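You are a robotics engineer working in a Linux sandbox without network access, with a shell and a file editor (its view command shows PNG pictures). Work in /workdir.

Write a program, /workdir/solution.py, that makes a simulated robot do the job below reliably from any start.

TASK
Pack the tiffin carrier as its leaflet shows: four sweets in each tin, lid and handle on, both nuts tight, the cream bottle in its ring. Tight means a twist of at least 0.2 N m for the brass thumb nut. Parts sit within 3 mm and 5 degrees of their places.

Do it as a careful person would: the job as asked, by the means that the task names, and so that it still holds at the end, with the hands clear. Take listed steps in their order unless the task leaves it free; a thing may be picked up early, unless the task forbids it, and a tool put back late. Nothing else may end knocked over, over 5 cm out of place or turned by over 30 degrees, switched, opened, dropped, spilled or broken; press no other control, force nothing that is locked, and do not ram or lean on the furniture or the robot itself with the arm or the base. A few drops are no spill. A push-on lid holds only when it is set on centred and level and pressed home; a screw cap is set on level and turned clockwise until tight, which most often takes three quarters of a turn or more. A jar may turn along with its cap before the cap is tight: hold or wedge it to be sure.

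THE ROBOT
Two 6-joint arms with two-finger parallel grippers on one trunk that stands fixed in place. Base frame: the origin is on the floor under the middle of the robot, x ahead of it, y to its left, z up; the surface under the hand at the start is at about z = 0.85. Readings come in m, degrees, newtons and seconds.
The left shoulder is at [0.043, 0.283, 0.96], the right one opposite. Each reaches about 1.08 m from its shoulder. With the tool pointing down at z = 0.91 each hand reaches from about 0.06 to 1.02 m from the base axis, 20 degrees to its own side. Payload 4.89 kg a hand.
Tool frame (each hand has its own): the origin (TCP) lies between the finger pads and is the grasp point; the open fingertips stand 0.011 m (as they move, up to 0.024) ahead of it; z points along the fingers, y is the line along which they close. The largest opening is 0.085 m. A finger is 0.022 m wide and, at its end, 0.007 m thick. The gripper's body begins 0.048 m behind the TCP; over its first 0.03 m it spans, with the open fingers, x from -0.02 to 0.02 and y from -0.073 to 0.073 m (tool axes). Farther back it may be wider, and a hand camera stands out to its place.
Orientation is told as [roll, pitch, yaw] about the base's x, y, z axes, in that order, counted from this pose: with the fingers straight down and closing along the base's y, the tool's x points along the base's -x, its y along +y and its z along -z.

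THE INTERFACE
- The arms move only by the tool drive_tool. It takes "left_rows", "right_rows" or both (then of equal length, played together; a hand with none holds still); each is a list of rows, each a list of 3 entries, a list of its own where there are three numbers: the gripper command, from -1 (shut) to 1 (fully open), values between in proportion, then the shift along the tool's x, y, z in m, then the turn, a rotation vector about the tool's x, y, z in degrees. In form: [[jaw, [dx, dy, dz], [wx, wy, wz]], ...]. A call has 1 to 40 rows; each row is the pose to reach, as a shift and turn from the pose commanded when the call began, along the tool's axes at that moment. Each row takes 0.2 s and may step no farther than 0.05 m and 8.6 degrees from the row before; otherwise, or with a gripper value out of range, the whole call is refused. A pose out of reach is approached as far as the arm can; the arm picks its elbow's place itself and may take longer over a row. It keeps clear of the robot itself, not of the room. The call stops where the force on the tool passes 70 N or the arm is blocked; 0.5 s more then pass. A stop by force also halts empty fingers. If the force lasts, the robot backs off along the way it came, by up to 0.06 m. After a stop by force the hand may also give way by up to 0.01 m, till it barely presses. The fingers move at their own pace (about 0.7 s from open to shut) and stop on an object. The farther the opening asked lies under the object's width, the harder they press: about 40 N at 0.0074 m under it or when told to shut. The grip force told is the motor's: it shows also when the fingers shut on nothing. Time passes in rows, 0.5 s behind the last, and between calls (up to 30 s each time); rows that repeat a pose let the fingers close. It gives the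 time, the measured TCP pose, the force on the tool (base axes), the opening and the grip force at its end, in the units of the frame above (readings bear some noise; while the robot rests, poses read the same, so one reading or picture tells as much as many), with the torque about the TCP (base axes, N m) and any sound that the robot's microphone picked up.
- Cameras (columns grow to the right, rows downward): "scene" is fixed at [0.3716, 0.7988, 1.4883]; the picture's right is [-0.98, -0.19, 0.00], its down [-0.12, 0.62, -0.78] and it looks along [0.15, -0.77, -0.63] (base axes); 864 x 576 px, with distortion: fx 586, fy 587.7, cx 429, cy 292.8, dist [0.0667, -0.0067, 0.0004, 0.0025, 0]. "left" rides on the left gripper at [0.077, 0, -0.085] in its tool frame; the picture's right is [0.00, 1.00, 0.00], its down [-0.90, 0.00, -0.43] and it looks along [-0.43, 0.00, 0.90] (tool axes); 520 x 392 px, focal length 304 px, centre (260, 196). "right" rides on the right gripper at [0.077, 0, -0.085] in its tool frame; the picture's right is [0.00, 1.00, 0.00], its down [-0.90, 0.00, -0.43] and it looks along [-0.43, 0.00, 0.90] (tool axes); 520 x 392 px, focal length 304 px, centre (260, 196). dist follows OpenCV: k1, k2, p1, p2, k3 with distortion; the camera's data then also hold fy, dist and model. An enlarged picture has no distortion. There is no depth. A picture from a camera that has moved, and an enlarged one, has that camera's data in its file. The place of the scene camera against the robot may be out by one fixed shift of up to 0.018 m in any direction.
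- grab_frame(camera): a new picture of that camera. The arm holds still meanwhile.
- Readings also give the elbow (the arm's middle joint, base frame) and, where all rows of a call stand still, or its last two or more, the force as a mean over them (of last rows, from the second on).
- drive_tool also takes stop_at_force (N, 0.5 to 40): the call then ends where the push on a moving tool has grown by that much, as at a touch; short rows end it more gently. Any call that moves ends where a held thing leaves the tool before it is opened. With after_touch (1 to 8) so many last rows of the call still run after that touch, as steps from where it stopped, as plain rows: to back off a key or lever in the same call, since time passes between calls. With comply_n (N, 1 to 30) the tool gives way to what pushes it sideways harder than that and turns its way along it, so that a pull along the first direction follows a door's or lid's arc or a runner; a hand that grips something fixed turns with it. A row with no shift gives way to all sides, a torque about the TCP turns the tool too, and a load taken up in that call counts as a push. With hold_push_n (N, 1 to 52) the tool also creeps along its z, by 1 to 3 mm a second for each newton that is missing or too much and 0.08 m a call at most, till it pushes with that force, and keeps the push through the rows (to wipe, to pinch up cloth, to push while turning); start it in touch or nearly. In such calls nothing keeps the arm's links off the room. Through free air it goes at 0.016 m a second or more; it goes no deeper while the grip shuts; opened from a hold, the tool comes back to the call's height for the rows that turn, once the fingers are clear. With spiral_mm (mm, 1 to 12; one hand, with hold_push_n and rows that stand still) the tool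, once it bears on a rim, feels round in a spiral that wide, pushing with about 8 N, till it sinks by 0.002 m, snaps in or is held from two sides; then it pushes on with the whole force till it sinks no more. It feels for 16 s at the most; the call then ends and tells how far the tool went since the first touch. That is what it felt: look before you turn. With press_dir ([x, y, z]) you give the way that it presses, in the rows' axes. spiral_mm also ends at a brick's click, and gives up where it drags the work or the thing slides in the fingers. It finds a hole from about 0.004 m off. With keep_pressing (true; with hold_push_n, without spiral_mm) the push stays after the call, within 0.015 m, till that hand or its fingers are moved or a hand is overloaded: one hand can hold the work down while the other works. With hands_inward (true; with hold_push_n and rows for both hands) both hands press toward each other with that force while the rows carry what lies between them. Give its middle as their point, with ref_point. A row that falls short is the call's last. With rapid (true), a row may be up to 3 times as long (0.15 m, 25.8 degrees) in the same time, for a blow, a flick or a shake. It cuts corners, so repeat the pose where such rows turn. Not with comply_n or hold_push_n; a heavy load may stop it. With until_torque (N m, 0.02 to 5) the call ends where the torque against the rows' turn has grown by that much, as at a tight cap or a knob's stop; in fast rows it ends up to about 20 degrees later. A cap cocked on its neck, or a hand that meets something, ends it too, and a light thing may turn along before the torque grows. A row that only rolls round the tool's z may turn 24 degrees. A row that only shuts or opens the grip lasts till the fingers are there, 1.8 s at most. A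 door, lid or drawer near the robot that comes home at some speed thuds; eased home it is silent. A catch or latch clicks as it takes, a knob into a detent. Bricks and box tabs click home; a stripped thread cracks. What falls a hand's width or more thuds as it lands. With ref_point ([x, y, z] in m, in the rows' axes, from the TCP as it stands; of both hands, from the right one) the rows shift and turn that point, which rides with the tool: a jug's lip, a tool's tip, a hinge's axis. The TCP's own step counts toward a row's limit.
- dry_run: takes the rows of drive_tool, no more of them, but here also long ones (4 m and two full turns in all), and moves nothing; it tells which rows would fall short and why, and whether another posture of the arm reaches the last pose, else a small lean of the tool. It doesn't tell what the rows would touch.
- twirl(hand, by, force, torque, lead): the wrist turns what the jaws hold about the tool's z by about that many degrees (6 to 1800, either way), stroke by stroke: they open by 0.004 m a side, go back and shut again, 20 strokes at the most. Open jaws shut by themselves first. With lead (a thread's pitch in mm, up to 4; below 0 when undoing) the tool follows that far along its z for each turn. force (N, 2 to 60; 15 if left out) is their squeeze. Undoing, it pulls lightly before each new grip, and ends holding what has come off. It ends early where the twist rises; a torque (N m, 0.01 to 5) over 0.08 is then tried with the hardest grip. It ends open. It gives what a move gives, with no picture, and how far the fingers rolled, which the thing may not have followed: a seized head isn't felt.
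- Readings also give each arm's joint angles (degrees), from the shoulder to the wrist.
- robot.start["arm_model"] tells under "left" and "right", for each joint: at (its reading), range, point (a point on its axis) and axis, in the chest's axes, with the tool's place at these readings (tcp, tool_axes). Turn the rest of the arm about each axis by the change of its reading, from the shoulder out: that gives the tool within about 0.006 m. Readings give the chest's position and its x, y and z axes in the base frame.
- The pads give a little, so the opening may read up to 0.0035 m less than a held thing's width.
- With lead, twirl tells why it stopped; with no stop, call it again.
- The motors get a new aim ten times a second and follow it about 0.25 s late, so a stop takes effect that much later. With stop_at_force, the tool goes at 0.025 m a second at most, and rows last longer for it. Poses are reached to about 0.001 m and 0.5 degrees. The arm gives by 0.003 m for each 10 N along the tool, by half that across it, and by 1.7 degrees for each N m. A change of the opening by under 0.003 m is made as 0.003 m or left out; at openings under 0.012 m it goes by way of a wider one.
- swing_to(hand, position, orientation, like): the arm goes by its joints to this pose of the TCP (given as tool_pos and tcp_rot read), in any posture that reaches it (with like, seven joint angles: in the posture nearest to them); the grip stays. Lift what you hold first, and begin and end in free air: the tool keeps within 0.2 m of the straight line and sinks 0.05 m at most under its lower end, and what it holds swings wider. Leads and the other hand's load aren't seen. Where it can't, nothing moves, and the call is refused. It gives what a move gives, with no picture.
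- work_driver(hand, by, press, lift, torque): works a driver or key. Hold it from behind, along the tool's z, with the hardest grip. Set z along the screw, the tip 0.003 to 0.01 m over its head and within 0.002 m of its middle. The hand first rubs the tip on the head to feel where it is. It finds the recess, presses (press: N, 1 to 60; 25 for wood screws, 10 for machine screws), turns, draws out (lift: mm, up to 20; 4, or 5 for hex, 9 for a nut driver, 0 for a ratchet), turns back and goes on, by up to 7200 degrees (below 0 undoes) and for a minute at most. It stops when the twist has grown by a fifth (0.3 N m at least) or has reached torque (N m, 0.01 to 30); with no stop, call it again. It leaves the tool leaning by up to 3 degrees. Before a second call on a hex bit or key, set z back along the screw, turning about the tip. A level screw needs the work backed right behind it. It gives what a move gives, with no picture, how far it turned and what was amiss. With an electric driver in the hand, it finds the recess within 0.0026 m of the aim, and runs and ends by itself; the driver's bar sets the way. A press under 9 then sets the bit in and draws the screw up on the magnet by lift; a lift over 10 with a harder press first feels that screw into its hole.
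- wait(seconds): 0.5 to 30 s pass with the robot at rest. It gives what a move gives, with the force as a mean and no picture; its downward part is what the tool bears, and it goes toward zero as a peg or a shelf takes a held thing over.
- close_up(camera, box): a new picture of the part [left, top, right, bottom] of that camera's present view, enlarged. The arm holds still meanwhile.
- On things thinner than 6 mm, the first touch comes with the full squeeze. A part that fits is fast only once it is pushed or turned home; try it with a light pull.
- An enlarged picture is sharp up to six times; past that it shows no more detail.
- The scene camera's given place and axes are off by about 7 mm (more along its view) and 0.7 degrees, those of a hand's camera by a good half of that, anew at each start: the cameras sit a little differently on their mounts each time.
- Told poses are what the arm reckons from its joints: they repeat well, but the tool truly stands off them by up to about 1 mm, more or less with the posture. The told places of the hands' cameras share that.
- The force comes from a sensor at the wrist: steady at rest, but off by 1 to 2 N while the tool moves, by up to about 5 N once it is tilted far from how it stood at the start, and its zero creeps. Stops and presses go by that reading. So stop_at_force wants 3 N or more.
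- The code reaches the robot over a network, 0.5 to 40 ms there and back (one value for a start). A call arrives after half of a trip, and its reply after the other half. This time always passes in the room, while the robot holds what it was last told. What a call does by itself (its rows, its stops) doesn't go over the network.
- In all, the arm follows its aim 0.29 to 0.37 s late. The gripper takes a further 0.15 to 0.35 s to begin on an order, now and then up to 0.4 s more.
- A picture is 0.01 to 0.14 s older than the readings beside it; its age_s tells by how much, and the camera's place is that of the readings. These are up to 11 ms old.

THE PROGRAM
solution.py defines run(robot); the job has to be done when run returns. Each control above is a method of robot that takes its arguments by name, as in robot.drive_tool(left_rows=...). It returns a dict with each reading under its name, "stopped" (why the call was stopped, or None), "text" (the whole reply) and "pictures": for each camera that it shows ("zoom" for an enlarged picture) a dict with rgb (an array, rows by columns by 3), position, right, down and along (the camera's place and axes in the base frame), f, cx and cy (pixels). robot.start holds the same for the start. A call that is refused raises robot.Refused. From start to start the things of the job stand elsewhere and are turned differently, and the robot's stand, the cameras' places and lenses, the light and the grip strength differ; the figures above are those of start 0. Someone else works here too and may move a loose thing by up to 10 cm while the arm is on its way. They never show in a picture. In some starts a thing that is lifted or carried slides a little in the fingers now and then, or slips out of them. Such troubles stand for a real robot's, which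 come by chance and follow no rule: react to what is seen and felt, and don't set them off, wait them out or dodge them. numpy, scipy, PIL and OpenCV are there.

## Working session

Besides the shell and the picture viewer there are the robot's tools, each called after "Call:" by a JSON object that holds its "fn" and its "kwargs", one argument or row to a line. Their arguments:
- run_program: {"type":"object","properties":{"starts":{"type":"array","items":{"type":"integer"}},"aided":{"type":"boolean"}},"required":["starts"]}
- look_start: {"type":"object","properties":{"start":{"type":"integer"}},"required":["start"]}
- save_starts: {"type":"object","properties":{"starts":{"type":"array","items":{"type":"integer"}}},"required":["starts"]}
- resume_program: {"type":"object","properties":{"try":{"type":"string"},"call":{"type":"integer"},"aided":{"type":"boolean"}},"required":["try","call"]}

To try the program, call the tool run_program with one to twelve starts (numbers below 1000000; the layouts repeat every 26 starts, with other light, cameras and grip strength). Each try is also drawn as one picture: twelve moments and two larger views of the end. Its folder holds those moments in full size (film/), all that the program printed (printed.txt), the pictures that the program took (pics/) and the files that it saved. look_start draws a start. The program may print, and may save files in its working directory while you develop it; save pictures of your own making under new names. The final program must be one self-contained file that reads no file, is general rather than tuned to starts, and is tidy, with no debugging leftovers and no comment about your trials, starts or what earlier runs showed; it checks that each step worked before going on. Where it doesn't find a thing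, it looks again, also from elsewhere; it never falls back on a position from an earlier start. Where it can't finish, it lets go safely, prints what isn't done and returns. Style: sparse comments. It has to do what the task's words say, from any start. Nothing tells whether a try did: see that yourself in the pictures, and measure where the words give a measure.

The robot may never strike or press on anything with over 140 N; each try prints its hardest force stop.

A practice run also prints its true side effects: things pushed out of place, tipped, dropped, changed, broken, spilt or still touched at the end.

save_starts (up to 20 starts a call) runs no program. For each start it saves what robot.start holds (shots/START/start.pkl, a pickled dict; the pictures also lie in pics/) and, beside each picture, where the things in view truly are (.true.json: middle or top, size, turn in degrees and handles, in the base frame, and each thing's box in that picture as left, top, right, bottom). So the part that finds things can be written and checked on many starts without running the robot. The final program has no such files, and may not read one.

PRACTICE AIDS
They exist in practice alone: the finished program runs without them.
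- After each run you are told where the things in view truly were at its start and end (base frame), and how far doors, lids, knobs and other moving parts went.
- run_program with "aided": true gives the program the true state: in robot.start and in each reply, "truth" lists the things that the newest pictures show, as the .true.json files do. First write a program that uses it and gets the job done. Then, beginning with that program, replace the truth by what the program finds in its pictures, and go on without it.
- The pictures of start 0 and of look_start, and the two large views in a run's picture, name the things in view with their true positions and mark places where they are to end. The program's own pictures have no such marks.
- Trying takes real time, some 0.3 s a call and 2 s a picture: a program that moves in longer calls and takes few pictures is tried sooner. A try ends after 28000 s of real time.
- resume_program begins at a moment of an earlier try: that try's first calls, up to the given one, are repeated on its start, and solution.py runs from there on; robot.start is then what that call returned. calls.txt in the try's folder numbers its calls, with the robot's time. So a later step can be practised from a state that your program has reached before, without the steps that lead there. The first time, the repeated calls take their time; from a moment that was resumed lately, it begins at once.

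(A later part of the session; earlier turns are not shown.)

View /workdir/pics/m0.png

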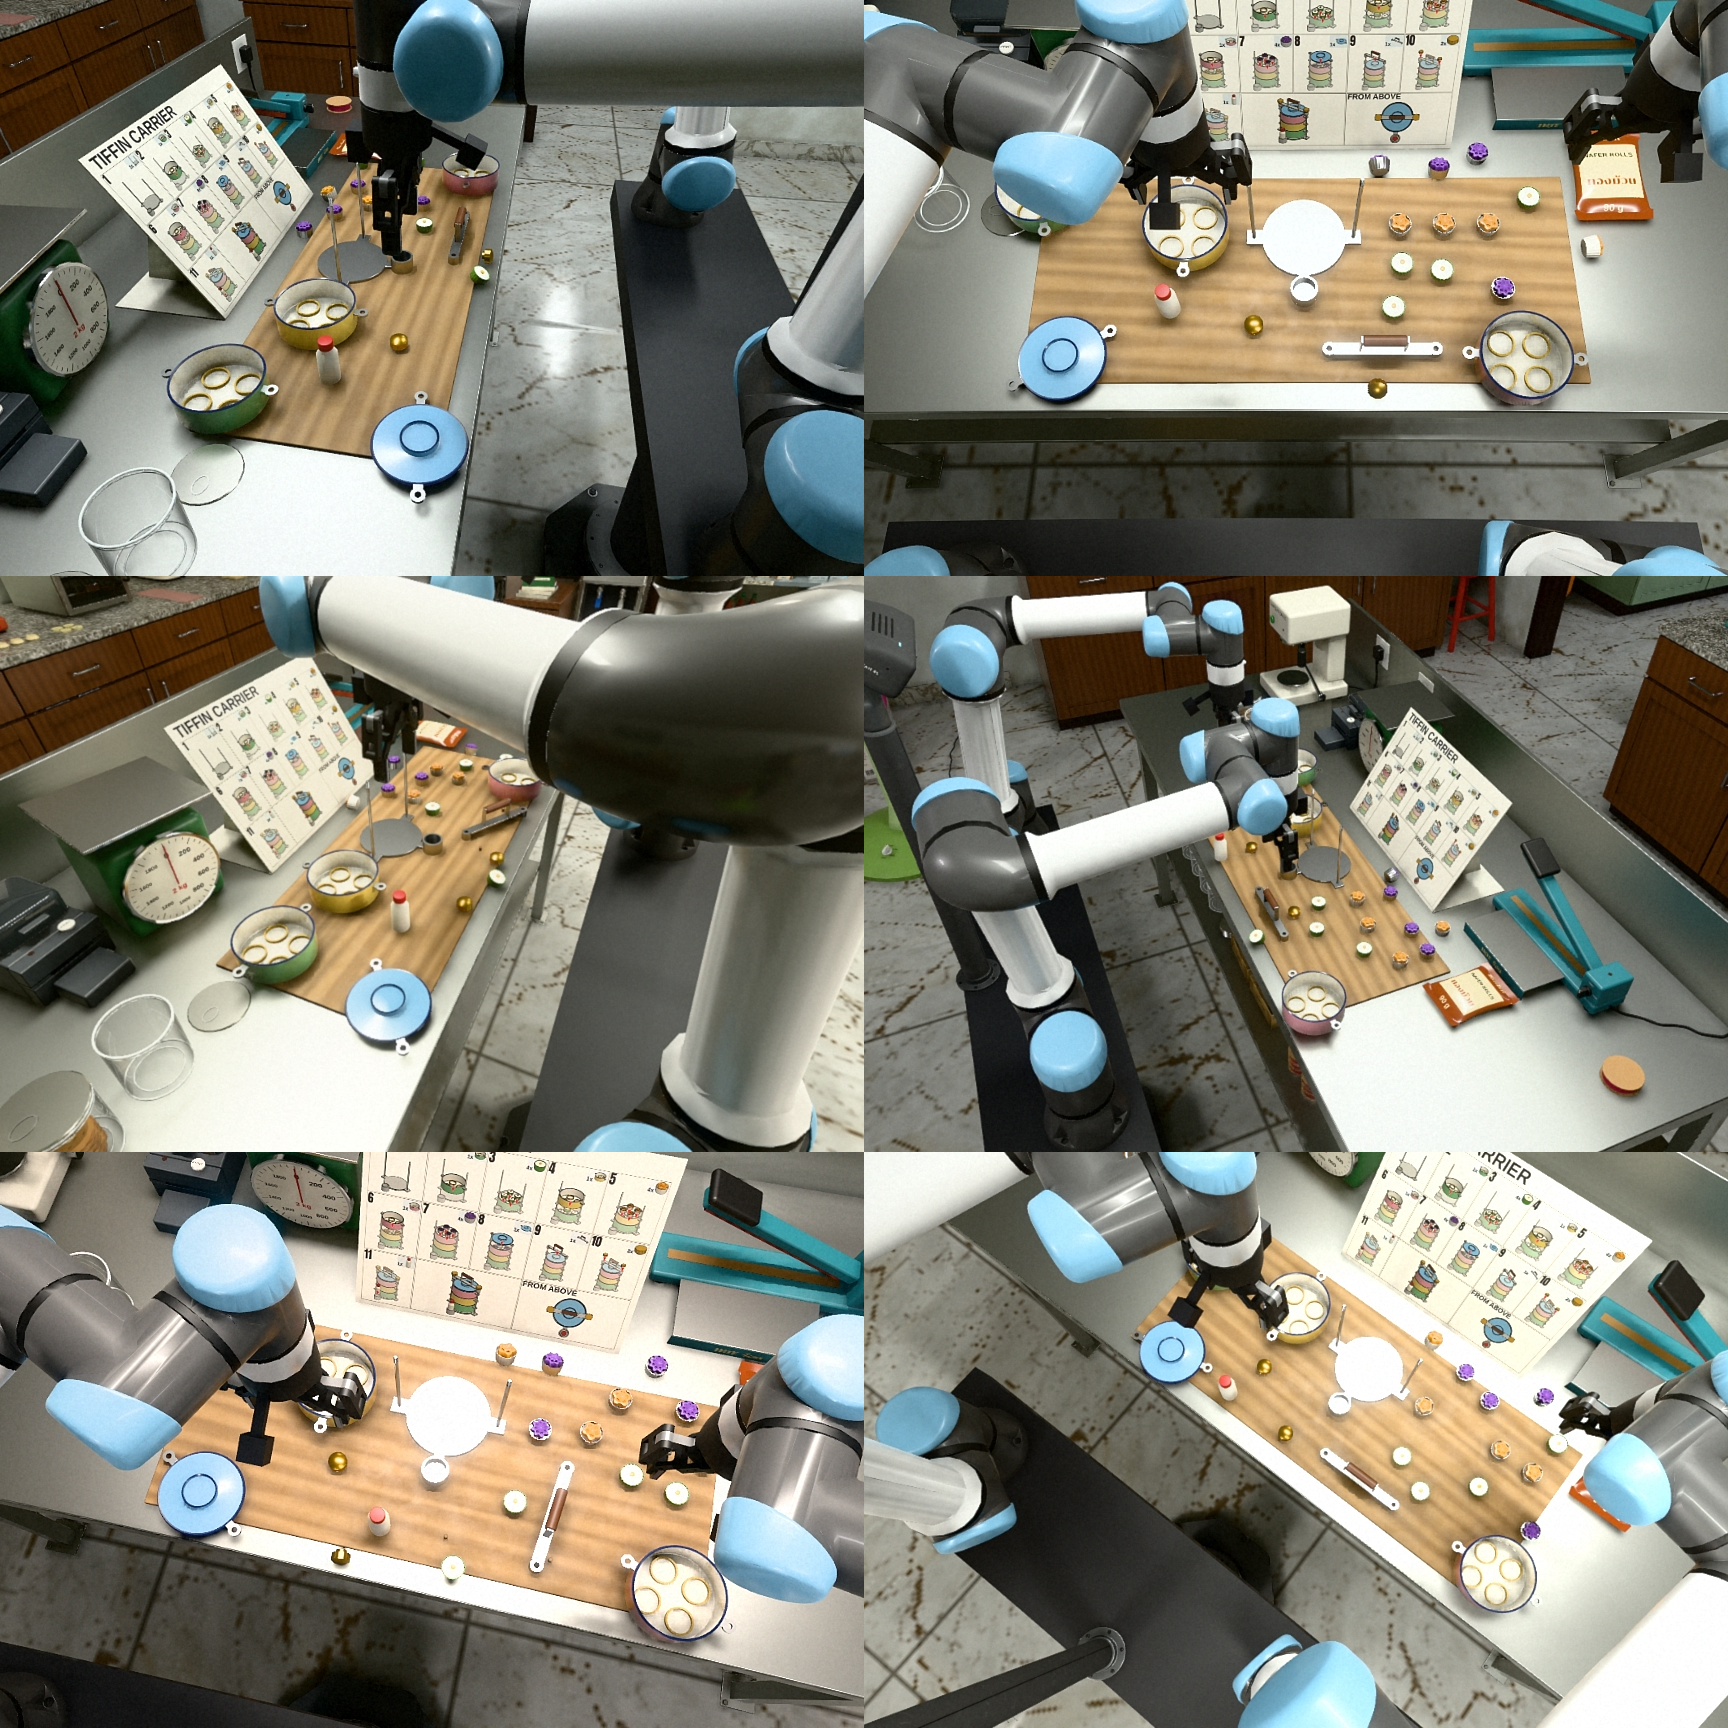

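View /workdir/pics/m6.png

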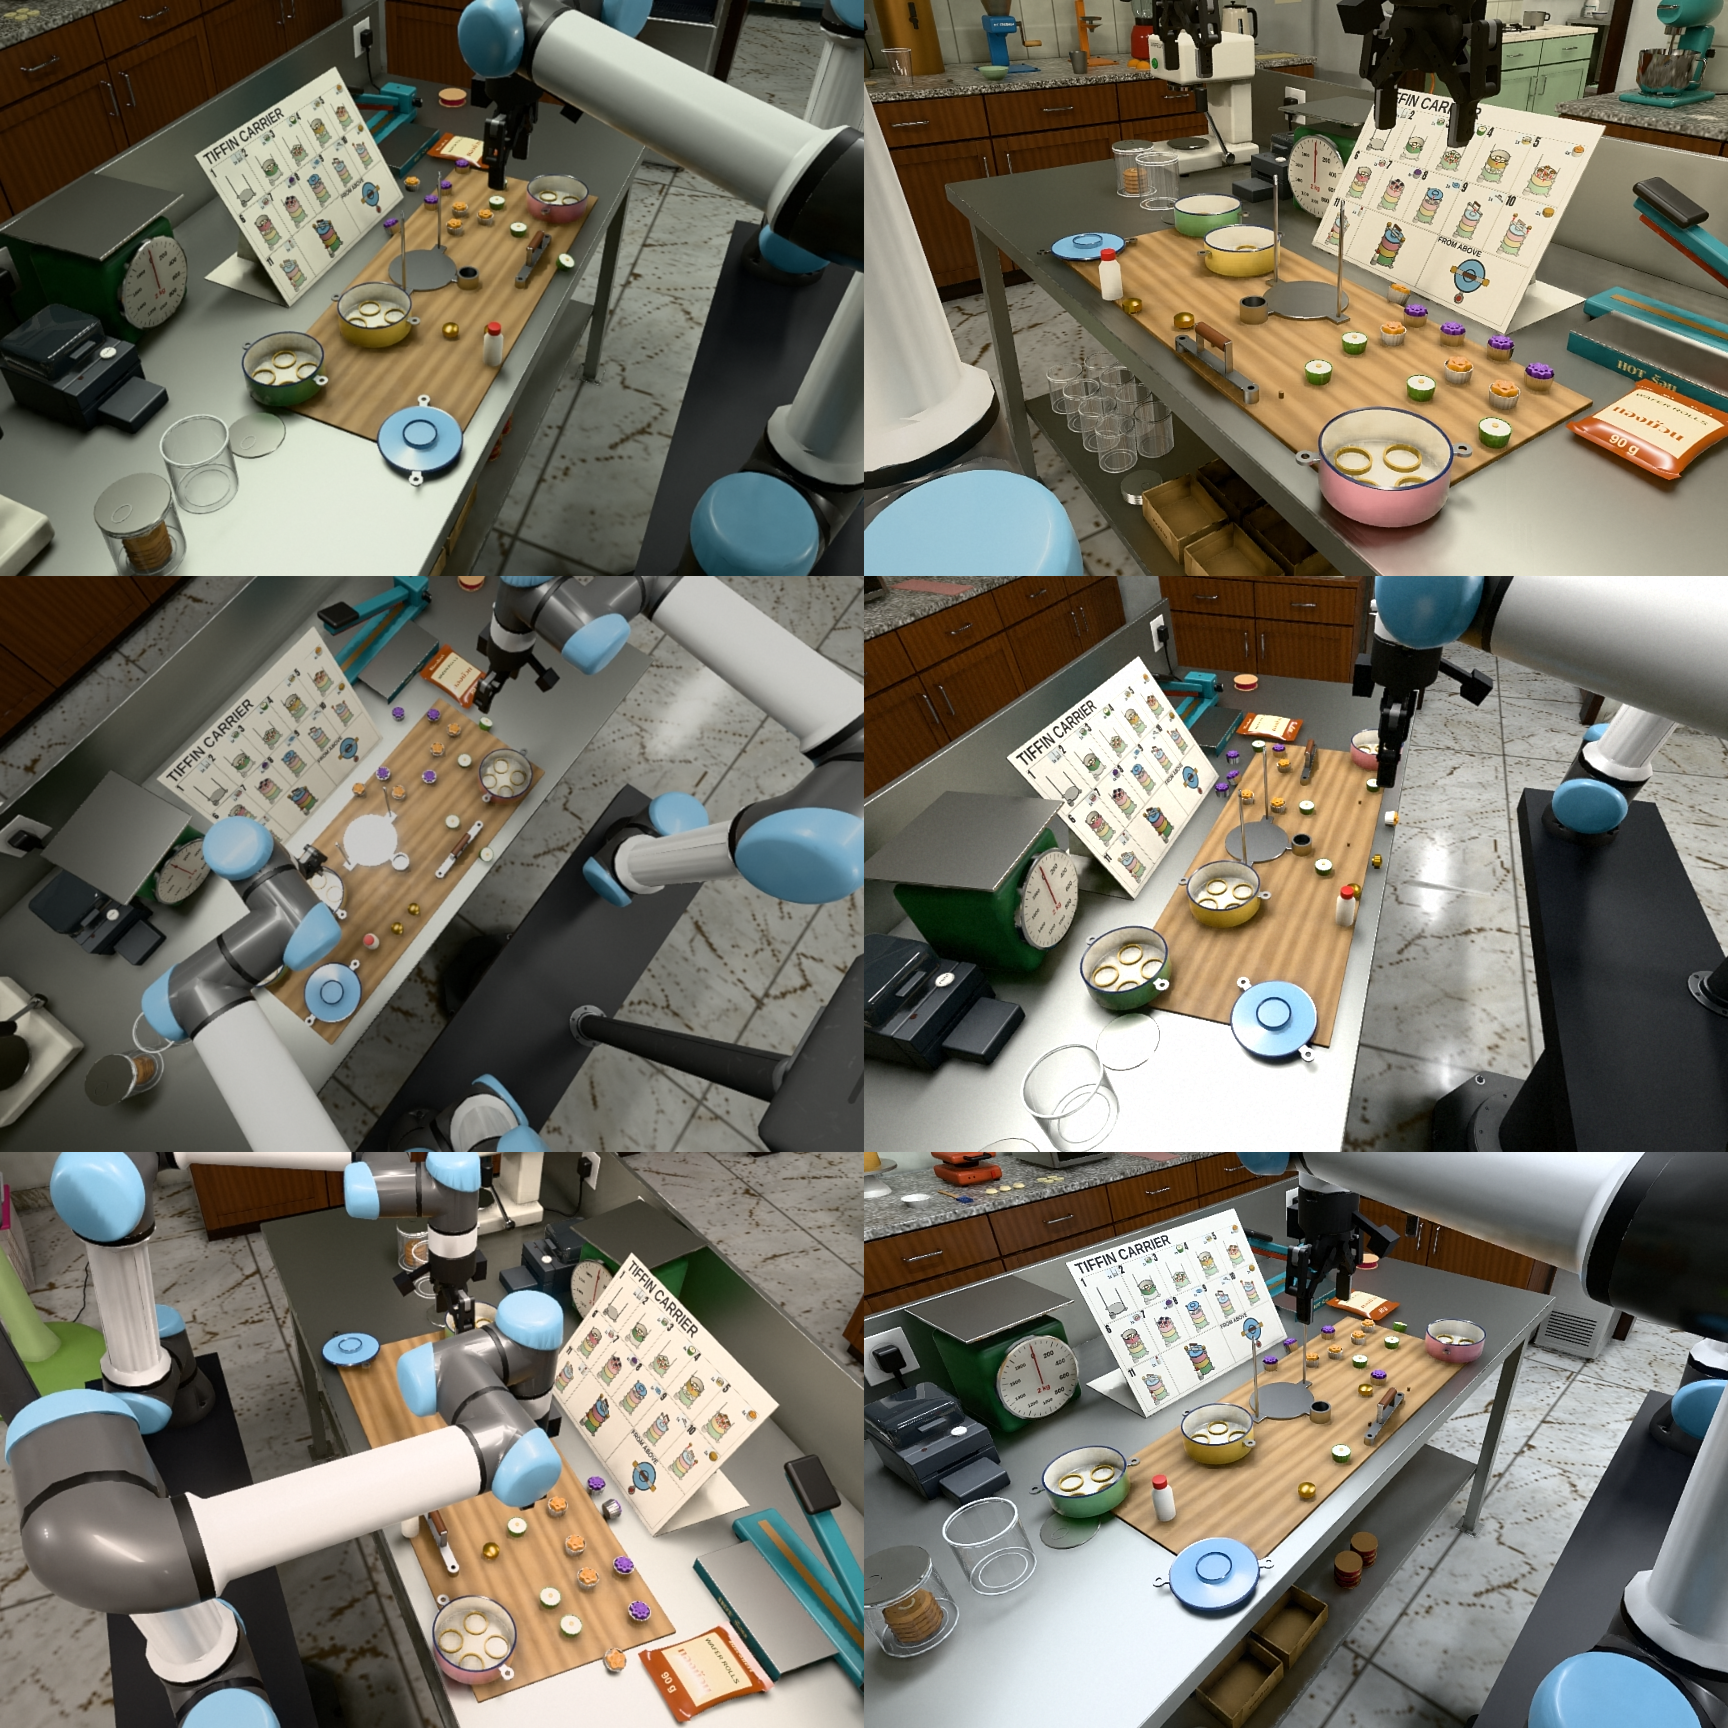

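View /workdir/pics/m12.png

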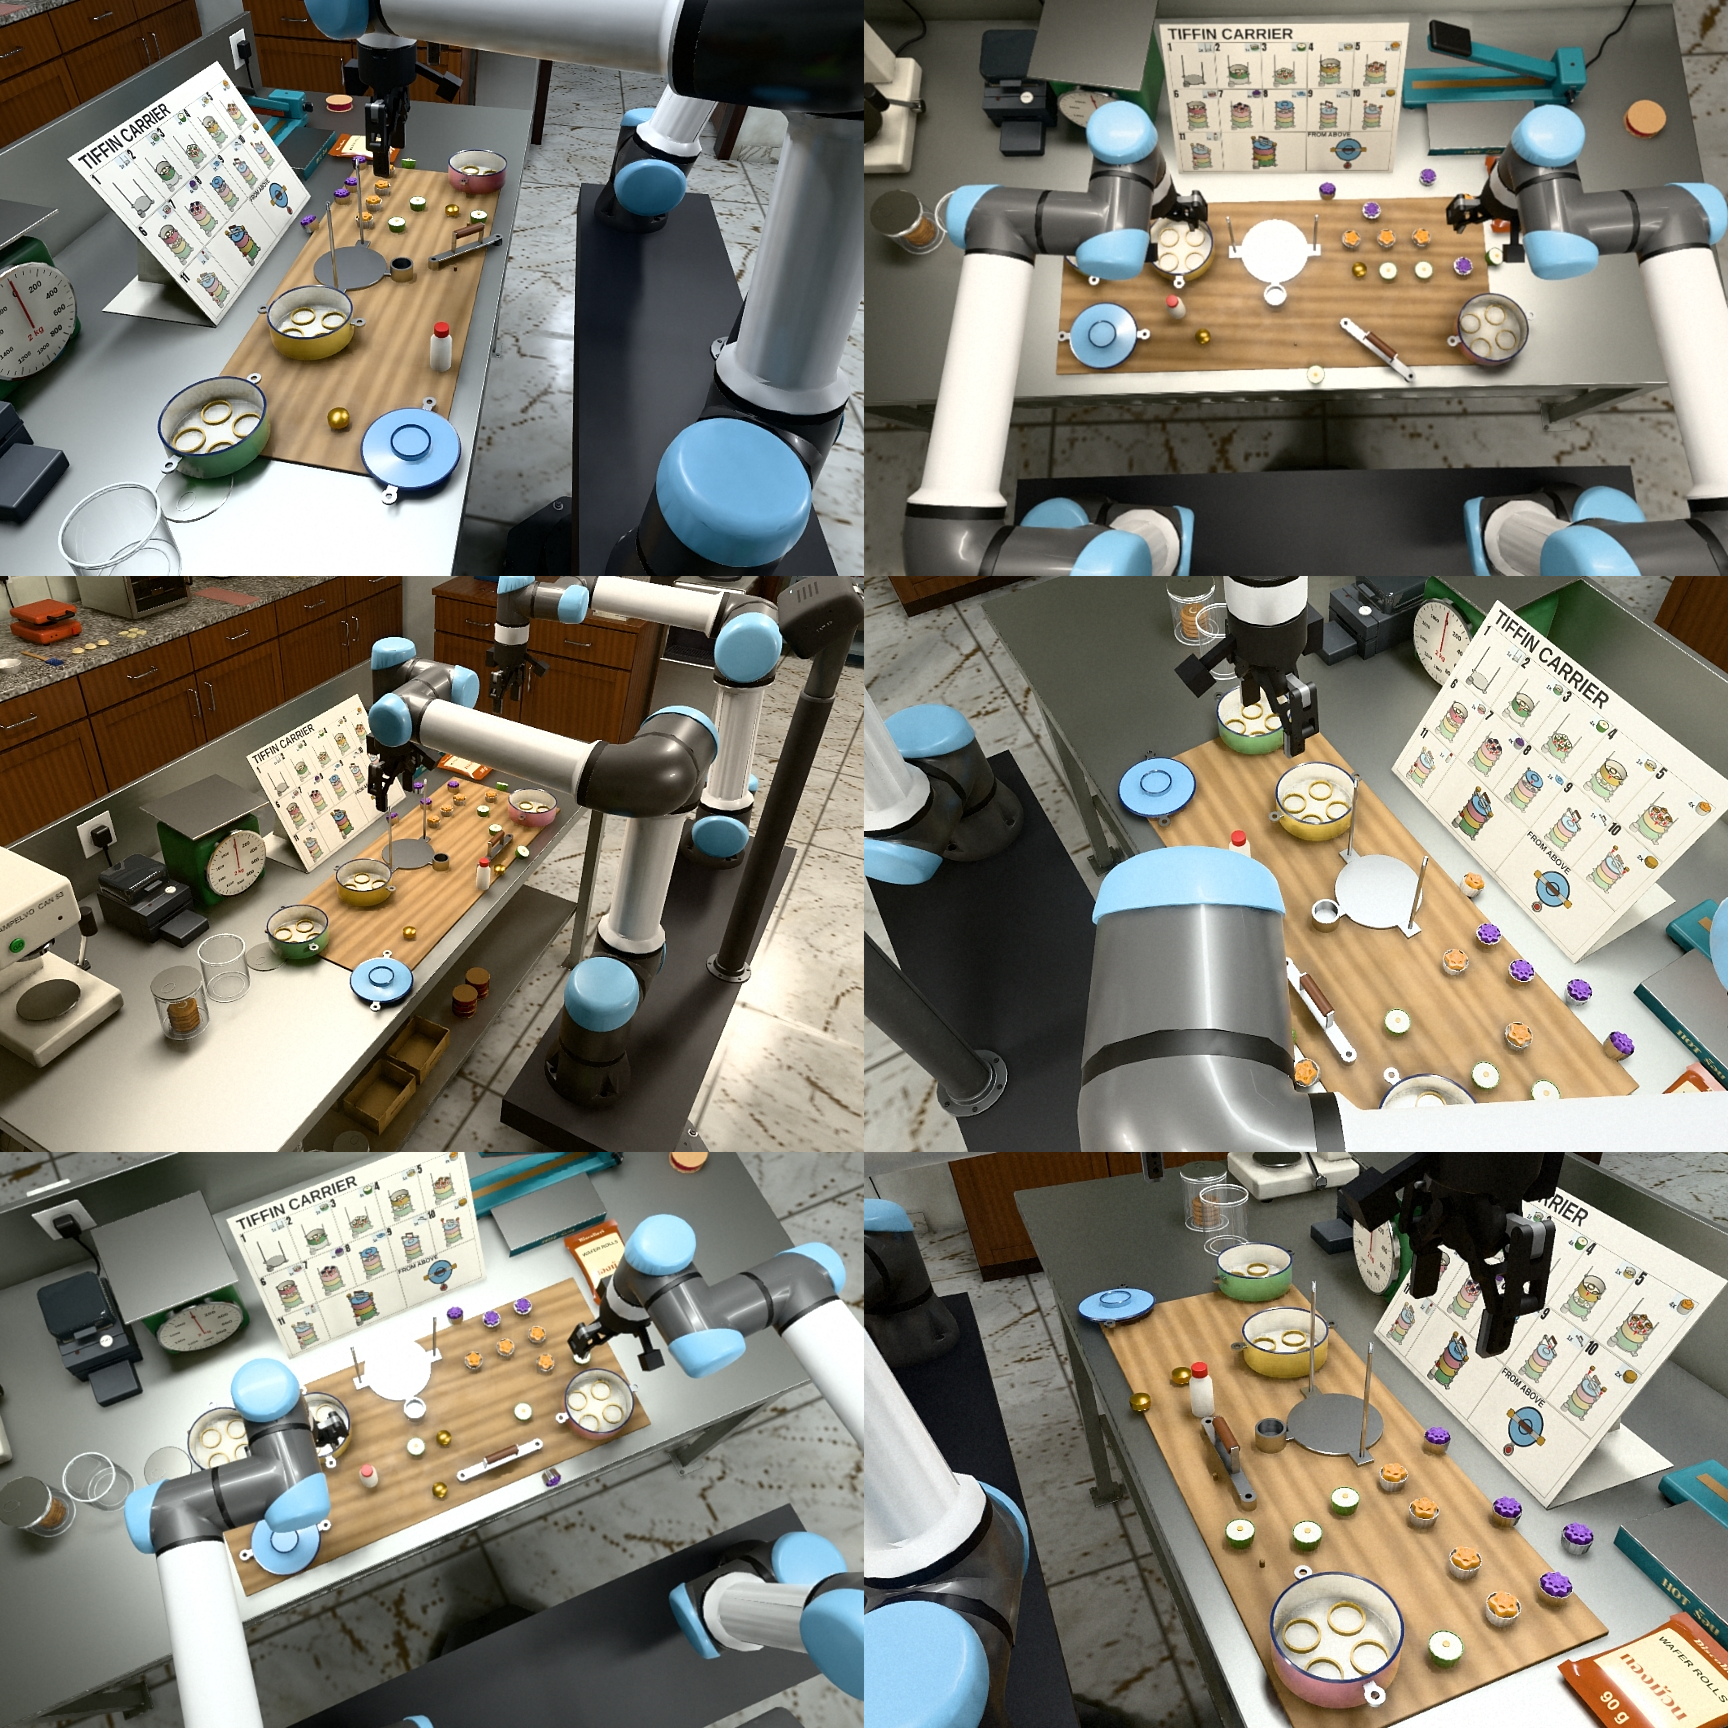

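View /workdir/pics/m18.png

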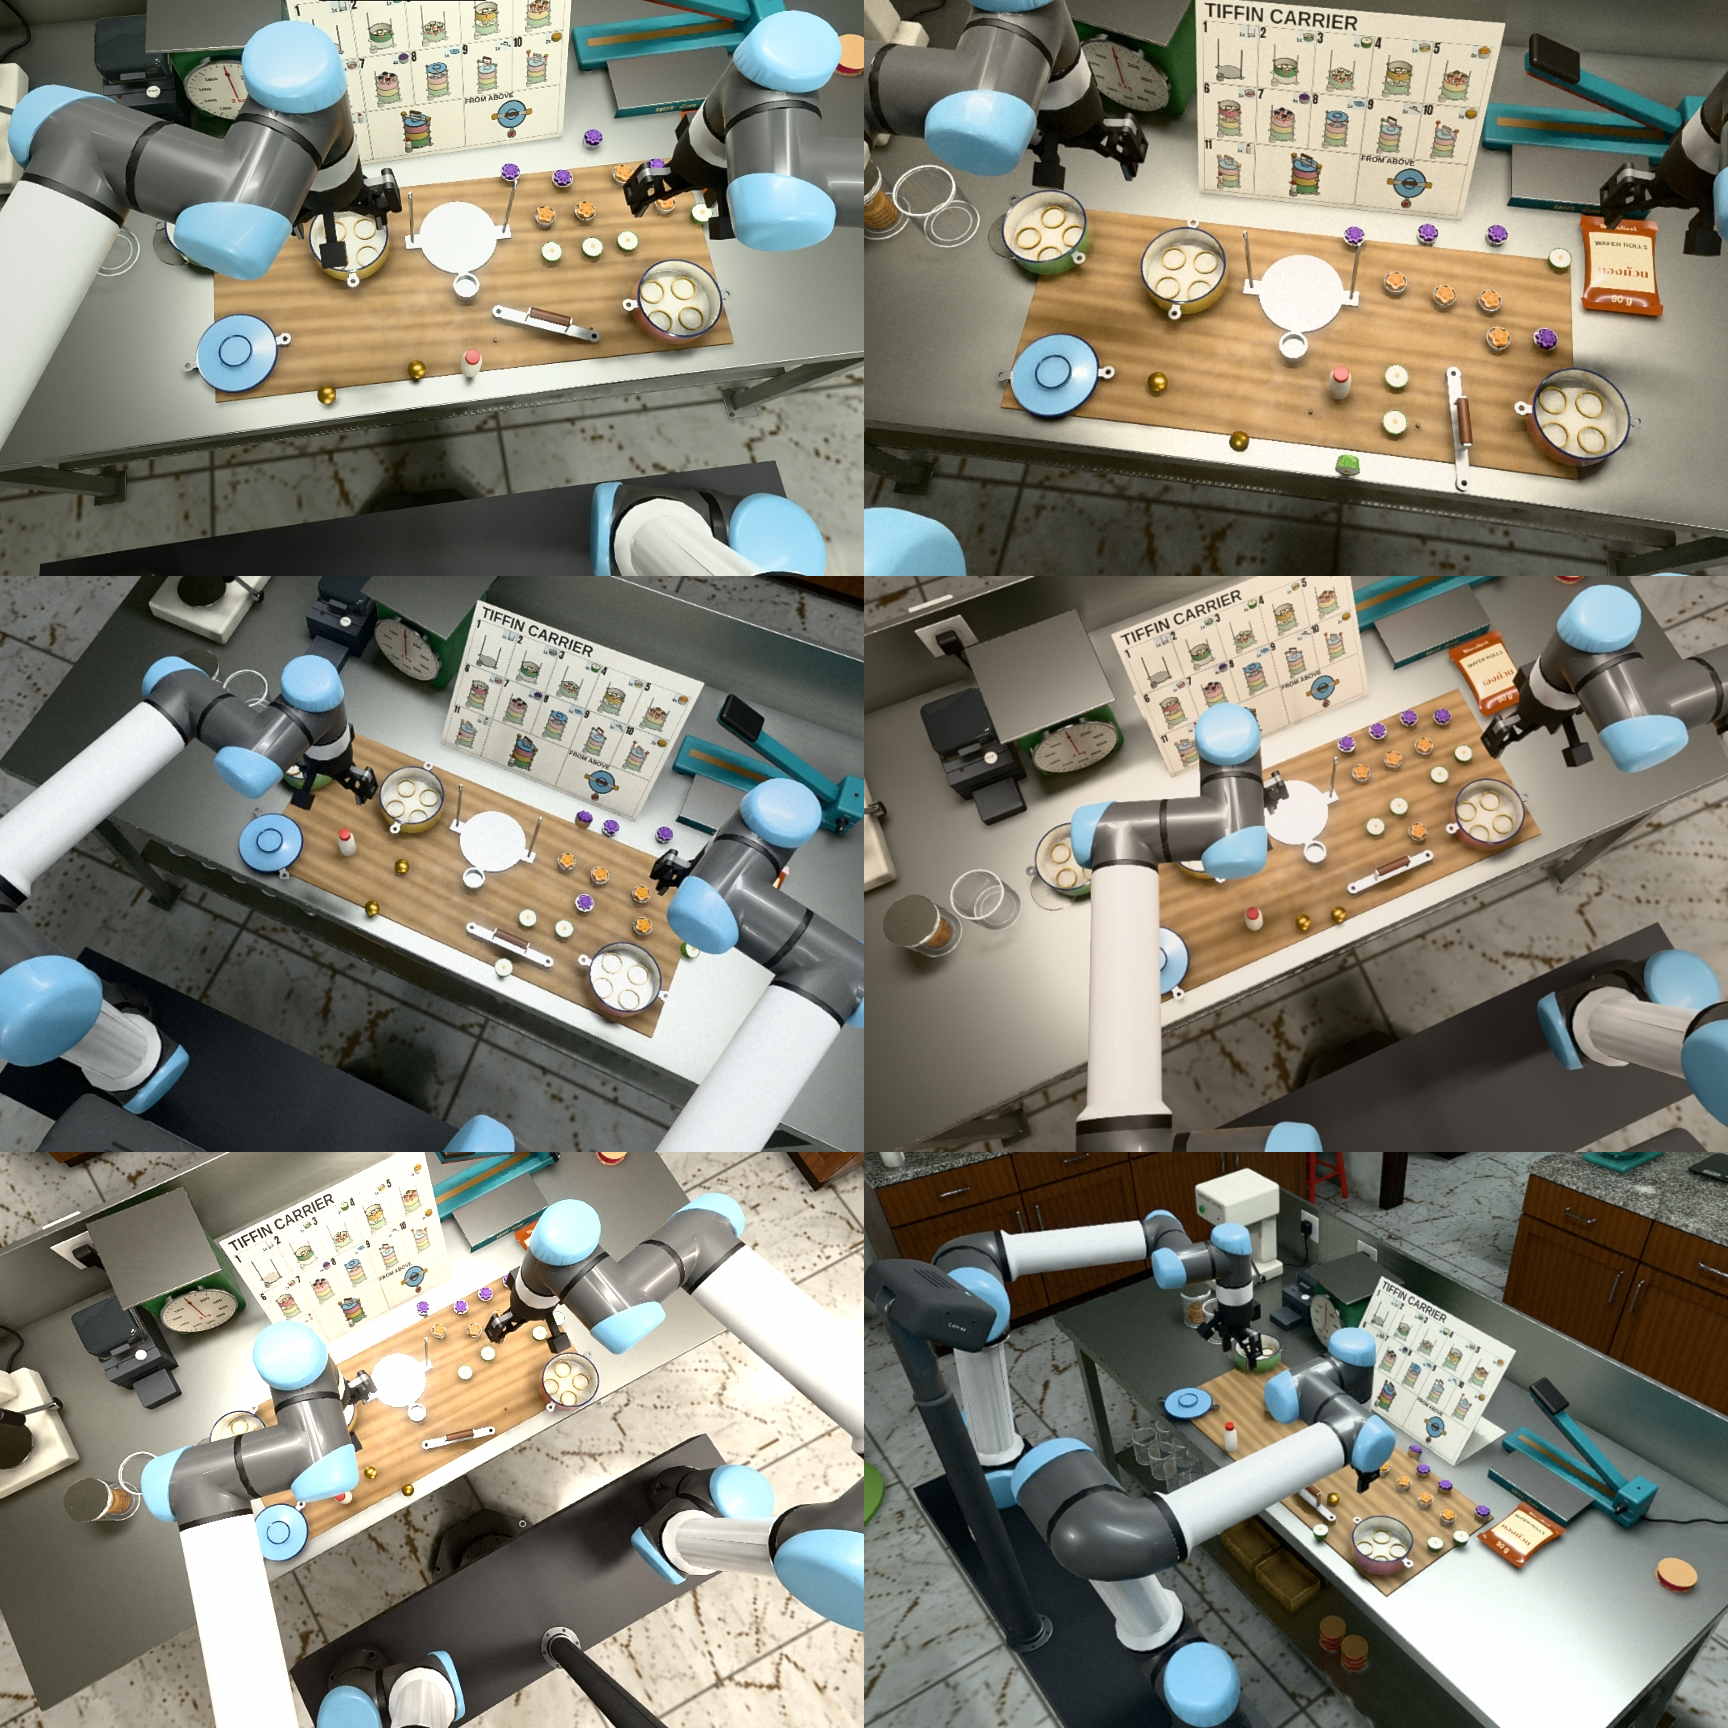

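```bash
mkdir -p /workdir/dev; cd /workdir; cat > dev/base0.py <<'EOF'
import numpy as np, cv2, pickle, time
from scipy.spatial.transform import Rotation as Rot

R0 = np.diag([-1.0, 1.0, -1.0])

def rpy_to_R(rpy):
    return Rot.from_euler('xyz', rpy, degrees=True).as_matrix() @ R0

def down(yaw=0, pitch=0, roll=0):
    return rpy_to_R([roll, pitch, yaw])

class Bot:
    def __init__(s, robot):
        s.r = robot; s.last = robot.start; s.jaw = {'left': 1.0, 'right': 1.0}; s.n = 0
    def pos(s, h): return np.array(s.last[h + '_tool_pos'], float)
    def R(s, h): return rpy_to_R(s.last[h + '_tcp_rot'])
    def drive(s, h, rows, **k):
        s.last = s.r.drive_tool(**{h + '_rows': rows}, **k)
        s.jaw[h] = rows[-1][0]
        return s.last
    def move(s, h, p, R=None, jaw=None, step=0.04, **k):
        p0, Ra = s.pos(h), s.R(h)
        R = Ra if R is None else R
        jaw = s.jaw[h] if jaw is None else jaw
        d = Ra.T @ (np.array(p) - p0); w = Rot.from_matrix(Ra.T @ R).as_rotvec(degrees=True)
        n = int(max(np.linalg.norm(d) / step, np.linalg.norm(w) / 8)) + 1
        rows = [[jaw, (d * i / n).tolist(), (w * i / n).tolist()] for i in range(1, n + 1)]
        r = s.drive(h, rows, **k)
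        return r
    def shot(s, h, name, box=None):
        r = s.r.grab_frame(camera=h) if box is None else s.r.close_up(camera=h, box=[int(b) for b in box])
        p = r['pictures']['zoom' if box is not None else h]
        pickle.dump(dict(p), open(name + '.pkl', 'wb'))
        return p

def project(p, X):
    d = np.asarray(X) - p['position']
    z = d @ p['along']
    return np.stack([p['cx'] + p['f'] * (d @ p['right']) / z, p['cy'] + p['f'] * (d @ p['down']) / z], -1)
EOF
cat dev/base0.py > solution.py; cat >> solution.py <<'EOF'

def run(robot):
    b = Bot(robot)
    t=time.time()
    r = b.move('left', [0.5, 0.35, 1.15], down(0))
    print(r['text']); print(r.keys(), r['pictures'].keys(), time.time()-t)
    r = b.move('right', [0.72, 0.0, 1.15], down(0, -25))
    print(r['text'], time.time()-t)
    p = b.shot('right', 'leaf')
    print(time.time()-t)
    for i,bx in enumerate([[60,40,460,340],[260,100,460,250],[60,100,260,250]]):
        p = b.shot('right', 'leafz%d'%i, bx)
        print({k:(v.shape if k=='rgb' else v) for k,v in p.items()}, time.time()-t)
    r = b.move('right', [0.56, -0.02, 1.12], down(0, 0))
    p = b.shot('right', 'frame')
    u,v = project(p, [0.63,-0.02,0.9])
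    b.shot('right', 'framez', [u-120,v-90,u+120,v+90])
    r = b.move('right', [0.50, -0.12, 1.0], down(0, 0))
    p = b.shot('right', 'handle')
    r = b.move('right', [0.50, -0.33, 1.0], down(0, 0))
    p = b.shot('right', 'pink')
    r = b.move('left', [0.46, 0.37, 1.0], down(0, 0))
    p = b.shot('left', 'lid')
    r = b.move('left', [0.54, 0.2, 1.0], down(0, 0))
    p = b.shot('left', 'nut')
    print(r['text'], time.time()-t)
EOF
```

```text
(no output)
```

Call:
{"fn": "run_program", "kwargs": {
  "starts": [0],
  "aided": true
}}

```text
start 0: the program ran to its end; ended at 13 s after 17 calls; force stops 0; side effects: none; picture: runs/003_start0/film.png
truly, at the start (base frame, m): tiffin frame middle [0.641, -0.02, 0.945], turned -90.0 degrees; green tiffin tin middle [0.745, 0.326, 0.882], turned -3.0 degrees; coconut pudding middle [0.753, -0.393, 0.868], turned 162.0 degrees; coconut pudding middle [0.627, -0.43, 0.864], turned 136.0 degrees; coconut pudding middle [0.558, -0.153, 0.868], turned 10.0 degrees; coconut pudding middle [0.433, -0.014, 0.865], turned -98.0 degrees; yellow tiffin tin middle [0.67, 0.155, 0.882], turned 0.0 degrees; golden yolk sweet middle [0.681, -0.363, 0.871], turned 90.0 degrees; golden yolk sweet middle [0.656, -0.291, 0.871], turned -108.0 degrees; golden yolk sweet middle [0.784, -0.245, 0.867], turned -84.0 degrees; golden yolk sweet middle [0.686, -0.214, 0.871], turned 31.0 degrees; pink tiffin tin middle [0.495, -0.359, 0.882], turned 90.0 degrees; flower dumpling middle [0.578, -0.233, 0.871], turned -159.0 degrees; flower dumpling middle [0.728, -0.278, 0.871], turned 89.0 degrees; flower dumpling middle [0.788, -0.104, 0.863], turned -104.0 degrees; flower dumpling middle [0.745, -0.165, 0.871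], turned 141.0 degrees
truly, at the end (base frame, m): tiffin frame middle [0.641, -0.02, 0.945], turned -90.0 degrees; green tiffin tin middle [0.745, 0.326, 0.882], turned -3.0 degrees; coconut pudding middle [0.753, -0.393, 0.868], turned 162.0 degrees; coconut pudding middle [0.627, -0.43, 0.864], turned 136.0 degrees; coconut pudding middle [0.558, -0.153, 0.868], turned 10.0 degrees; coconut pudding middle [0.433, -0.014, 0.865], turned -98.0 degrees; yellow tiffin tin middle [0.67, 0.155, 0.882], turned 0.0 degrees; golden yolk sweet middle [0.681, -0.363, 0.871], turned 90.0 degrees; golden yolk sweet middle [0.656, -0.291, 0.871], turned -108.0 degrees; golden yolk sweet middle [0.784, -0.245, 0.867], turned -84.0 degrees; golden yolk sweet middle [0.686, -0.214, 0.871], turned 31.0 degrees; pink tiffin tin middle [0.495, -0.359, 0.882], turned 90.0 degrees; flower dumpling middle [0.578, -0.233, 0.871], turned -159.0 degrees; flower dumpling middle [0.728, -0.278, 0.871], turned 89.0 degrees; flower dumpling middle [0.788, -0.104, 0.863], turned -104.0 degrees; flower dumpling middle [0.745, -0.165, 0.871], turned 141.0 degrees
es']) dict_keys([]) 2.201064109802246
time: 3.9
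left_tool_pos: [0.5, 0.35, 1.1499]
left_tcp_rot: [0.0, 0.1, 0.1]
left_force: [0.0, 0.1, 0.0]
left_ft_torque: [0.0, 0.0, 0.0]
left_grip_width: 0.0851
left_finger_force: 0.0
left_joint angles: [-8.4, -9.0, 0.0, 97.2, 88.1, 90.0, -8.3]
left_elbow: [-0.0051, 0.4029, 1.38]
right_tool_pos: [0.7195, -0.0003, 1.1492]
right_tcp_rot: [0.0, -24.9, -0.1]
right_force: [1.3, 0.5, -0.4]
right_ft_torque: [-0.07, 0.07, -0.05]
right_grip_width: 0.0851
right_finger_force: 0.1
right_joint angles: [25.9, 28.2, 0.0, 62.4, 113.2, 100.6, 23.8]
right_elbow: [0.238, -0.3261, 1.3351]
right joints allow a turn about the tool's z of: [150.0, -190.0]
chest position: [0.0001, 0.0003, 0.96]
chest axes: [[1.0, 0.0001, 0.0], [-0.0001, 1.0, -0.0001], [0.0, 0.0001, 1.0]] 5.9261534214019775
6.827868223190308
{'position': array([6.1430e-01, 7.0000e-04, 1.1942e+00]), 'right': array([ 0.0019,  1.    , -0.0011]), 'down': array([ 6.384e-01, -4.000e-04,  7.697e-01]), 'along': array([ 0.7697, -0.0022, -0.6384]), 'f': 394.6, 'cx': 260.0, 'cy': 203.8, 'age_s': 0.028, 'rgb': (392, 520, 3)} 7.141078233718872
{'position': array([6.1420e-01, 6.0000e-04, 1.1943e+00]), 'right': array([ 1.7e-03,  1.0e+00, -7.0e-04]), 'down': array([ 6.381e-01, -6.000e-04,  7.700e-01]), 'along': array([ 0.77  , -0.0018, -0.6381]), 'f': 789.1, 'cx': 0.0, 'cy': 250.6, 'age_s': 0.045, 'rgb': (392, 520, 3)} 7.483464002609253
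{'position': array([6.1410e-01, 5.0000e-04, 1.1943e+00]), 'right': array([ 1.5e-03,  1.0e+00, -3.0e-04]), 'down': array([ 6.378e-01, -7.000e-04,  7.702e-01]), 'along': array([ 0.7702, -0.0014, -0.6378]), 'f': 789.1, 'cx': 520.0, 'cy': 250.6, 'age_s': 0.028, 'rgb': (392, 520, 3)} 7.787324666976929
time: 12.8
left_tool_pos: [0.5403, 0.1997, 0.9996]
left_tcp_rot: [0.2, -0.3, -0.4]
left_force: [-0.7, -0.1, -0.4]
left_ft_torque: [-0.01, -0.09, 0.0]
left_grip_width: 0.0851
left_finger_force: 0.1
left_joint angles: [10.0, 6.0, 0.0, 105.1, 111.4, 90.2, 9.7]
left_elbow: [0.1031, 0.4049, 1.3829]
right_tool_pos: [0.4993, -0.3297, 1.0003]
right_tcp_rot: [0.0, 0.1, 0.1]
right_force: [0.0, 0.4, -0.3]
right_ft_torque: [-0.05, 0.01, 0.02]
right_grip_width: 0.0851
right_finger_force: 0.0
right_joint angles: [-5.7, -5.1, 0.0, 116.1, 111.0, 90.0, -5.8]
right_elbow: [0.0231, -0.4089, 1.3829]
left joints allow a turn about the tool's z of: [180.0, -160.0]
chest position: [0.0001, 0.0002, 0.96]
chest axes: [[1.0, -0.0001, 0.0], [0.0001, 1.0, 0.0], [0.0, 0.0, 1.0]] 24.403642892837524
```

```bash
cd /workdir; ls -R runs/003_start0 | head -80; cat runs/003_start0/calls.txt | head -30; head -c 1500 runs/003_start0/printed.txt
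cat > dev/mont.py <<'EOF'
import sys,pickle,numpy as np
from PIL import Image, ImageDraw
def load(f):
    if f.endswith('.pkl'): return Image.fromarray(pickle.load(open(f,'rb'))['rgb'])
    return Image.open(f).convert('RGB')
def mont(out,files,cols=3,scale=1.0):
    ims=[load(f) for f in files]
    w=int(ims[0].width*scale);h=int(ims[0].height*scale)
    rows=(len(ims)+cols-1)//cols
    M=Image.new('RGB',(w*cols,h*rows))
    for i,im in enumerate(ims):
        im=im.resize((w,h),Image.LANCZOS)
        ImageDraw.Draw(im).text((3,3),files[i].split('/')[-1],fill=(255,0,0))
        M.paste(im,((i%cols)*w,(i//cols)*h))
    M.save(out)
if __name__=='__main__':
    mont(sys.argv[1],sys.argv[4:],int(sys.argv[2]),float(sys.argv[3]))
EOF
cd runs/003_start0; python3 ../../dev/mont.py ../../pics/a.png 3 1 $(ls pics/*.png | grep -v 000_)
```

```text
runs/003_start0:
calls.txt
film
film.png
frame.pkl
framez.pkl
handle.pkl
leaf.pkl
leafz0.pkl
leafz1.pkl
leafz2.pkl
lid.pkl
nut.pkl
pics
pink.pkl
printed.txt
solution.py

runs/003_start0/film:
00_0s.png
01_0s.png
02_6s.png
03_6s.png
04_6s.png
05_6s.png
06_11s.png
07_11s.png
08_11s.png
09_11s.png
10_13s.png
11_13s.png

runs/003_start0/pics:
000_left.json
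000_left.png
000_right.json
000_right.png
000_scene.json
000_scene.png
003_right.json
003_right.png
004_zoom.json
004_zoom.png
005_zoom.json
005_zoom.png
006_zoom.json
006_zoom.png
009_right.json
009_right.png
010_zoom.json
010_zoom.png
012_right.json
012_right.png
014_right.json
014_right.png
017_left.json
017_left.png
019_left.json
019_left.png
1 1.5 s drive_tool
2 3.9 s drive_tool
3 3.9 s grab_frame
4 3.9 s close_up
5 4.0 s close_up
6 4.0 s close_up
7 5.7 s drive_tool
8 5.8 s grab_frame
9 5.8 s close_up
10 7.5 s drive_tool
11 7.6 s grab_frame
12 9.5 s drive_tool
13 9.5 s grab_frame
14 11.0 s drive_tool
15 11.1 s grab_frame
16 12.8 s drive_tool
17 12.8 s grab_frame
time: 1.5
left_tool_pos: [0.5, 0.3499, 1.1498]
left_tcp_rot: [-0.2, 0.0, 0.1]
left_force: [0.1, 0.1, -0.1]
left_ft_torque: [0.01, 0.02, 0.0]
left_grip_width: 0.0851
left_finger_force: 0.0
left_joint angles: [-8.5, -9.0, 0.0, 97.2, 88.1, 89.8, -8.4]
left_elbow: [-0.0051, 0.4029, 1.38]
right_tool_pos: [0.6283, -0.3038, 1.1097]
right_tcp_rot: [0.0, 0.0, 0.0]
right_force: [0.1, 0.2, 0.3]
right_ft_torque: [-0.03, 0.01, 0.01]
right_grip_width: 0.0851
right_finger_force: 0.0
right_joint angles: [-1.8, 9.9, 0.0, 84.0, 93.9, 90.0, -1.8]
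right_elbow: [0.1333, -0.4151, 1.3789]
left joints allow a turn about the tool's z of: [160.0, -180.0]
chest position: [0.0001, 0.0002, 0.96]
chest axes: [[1.0, 0.0001, 0.0], [-0.0001, 1.0, 0.0], [0.0, 0.0, 1.0]]
dict_keys(['stopped', 'text', 'time', 'left_tool_pos', 'left_tcp_rot', 'left_force', 'left_ft_torque', 'left_grip_width', 'left_finger_force', 'left_joint angles', 'left_elbow', 'right_tool_pos', 'right_tcp_rot', 'right_force', 'right_ft_torque', 'right_grip_width', 'right_finger_force', 'right_joint angles', 'right_elbow', "left joints allow a turn about the tool's z of", 'chest position', 'chest axes', 'truth', 'pictures']) dict_keys([]) 2.201064109802246
time: 3.9
left_tool_pos: [0.5, 0.35, 1.1499]
left_tcp_rot: [0.0, 0.1, 0.1]
left_force: [0.0, 0.1, 0.0]
left_ft_torque: [0.0, 0.0, 0.0]
left_grip_width: 0.0851
left_finger_force: 0.0
left_joint angles: [-8.4, -9.0, 0.0, 97.2, 88.1, 90.0, -8.3]
left_elbow: [-0.0051, 0.4029, 1.38]
right_tool_p
```

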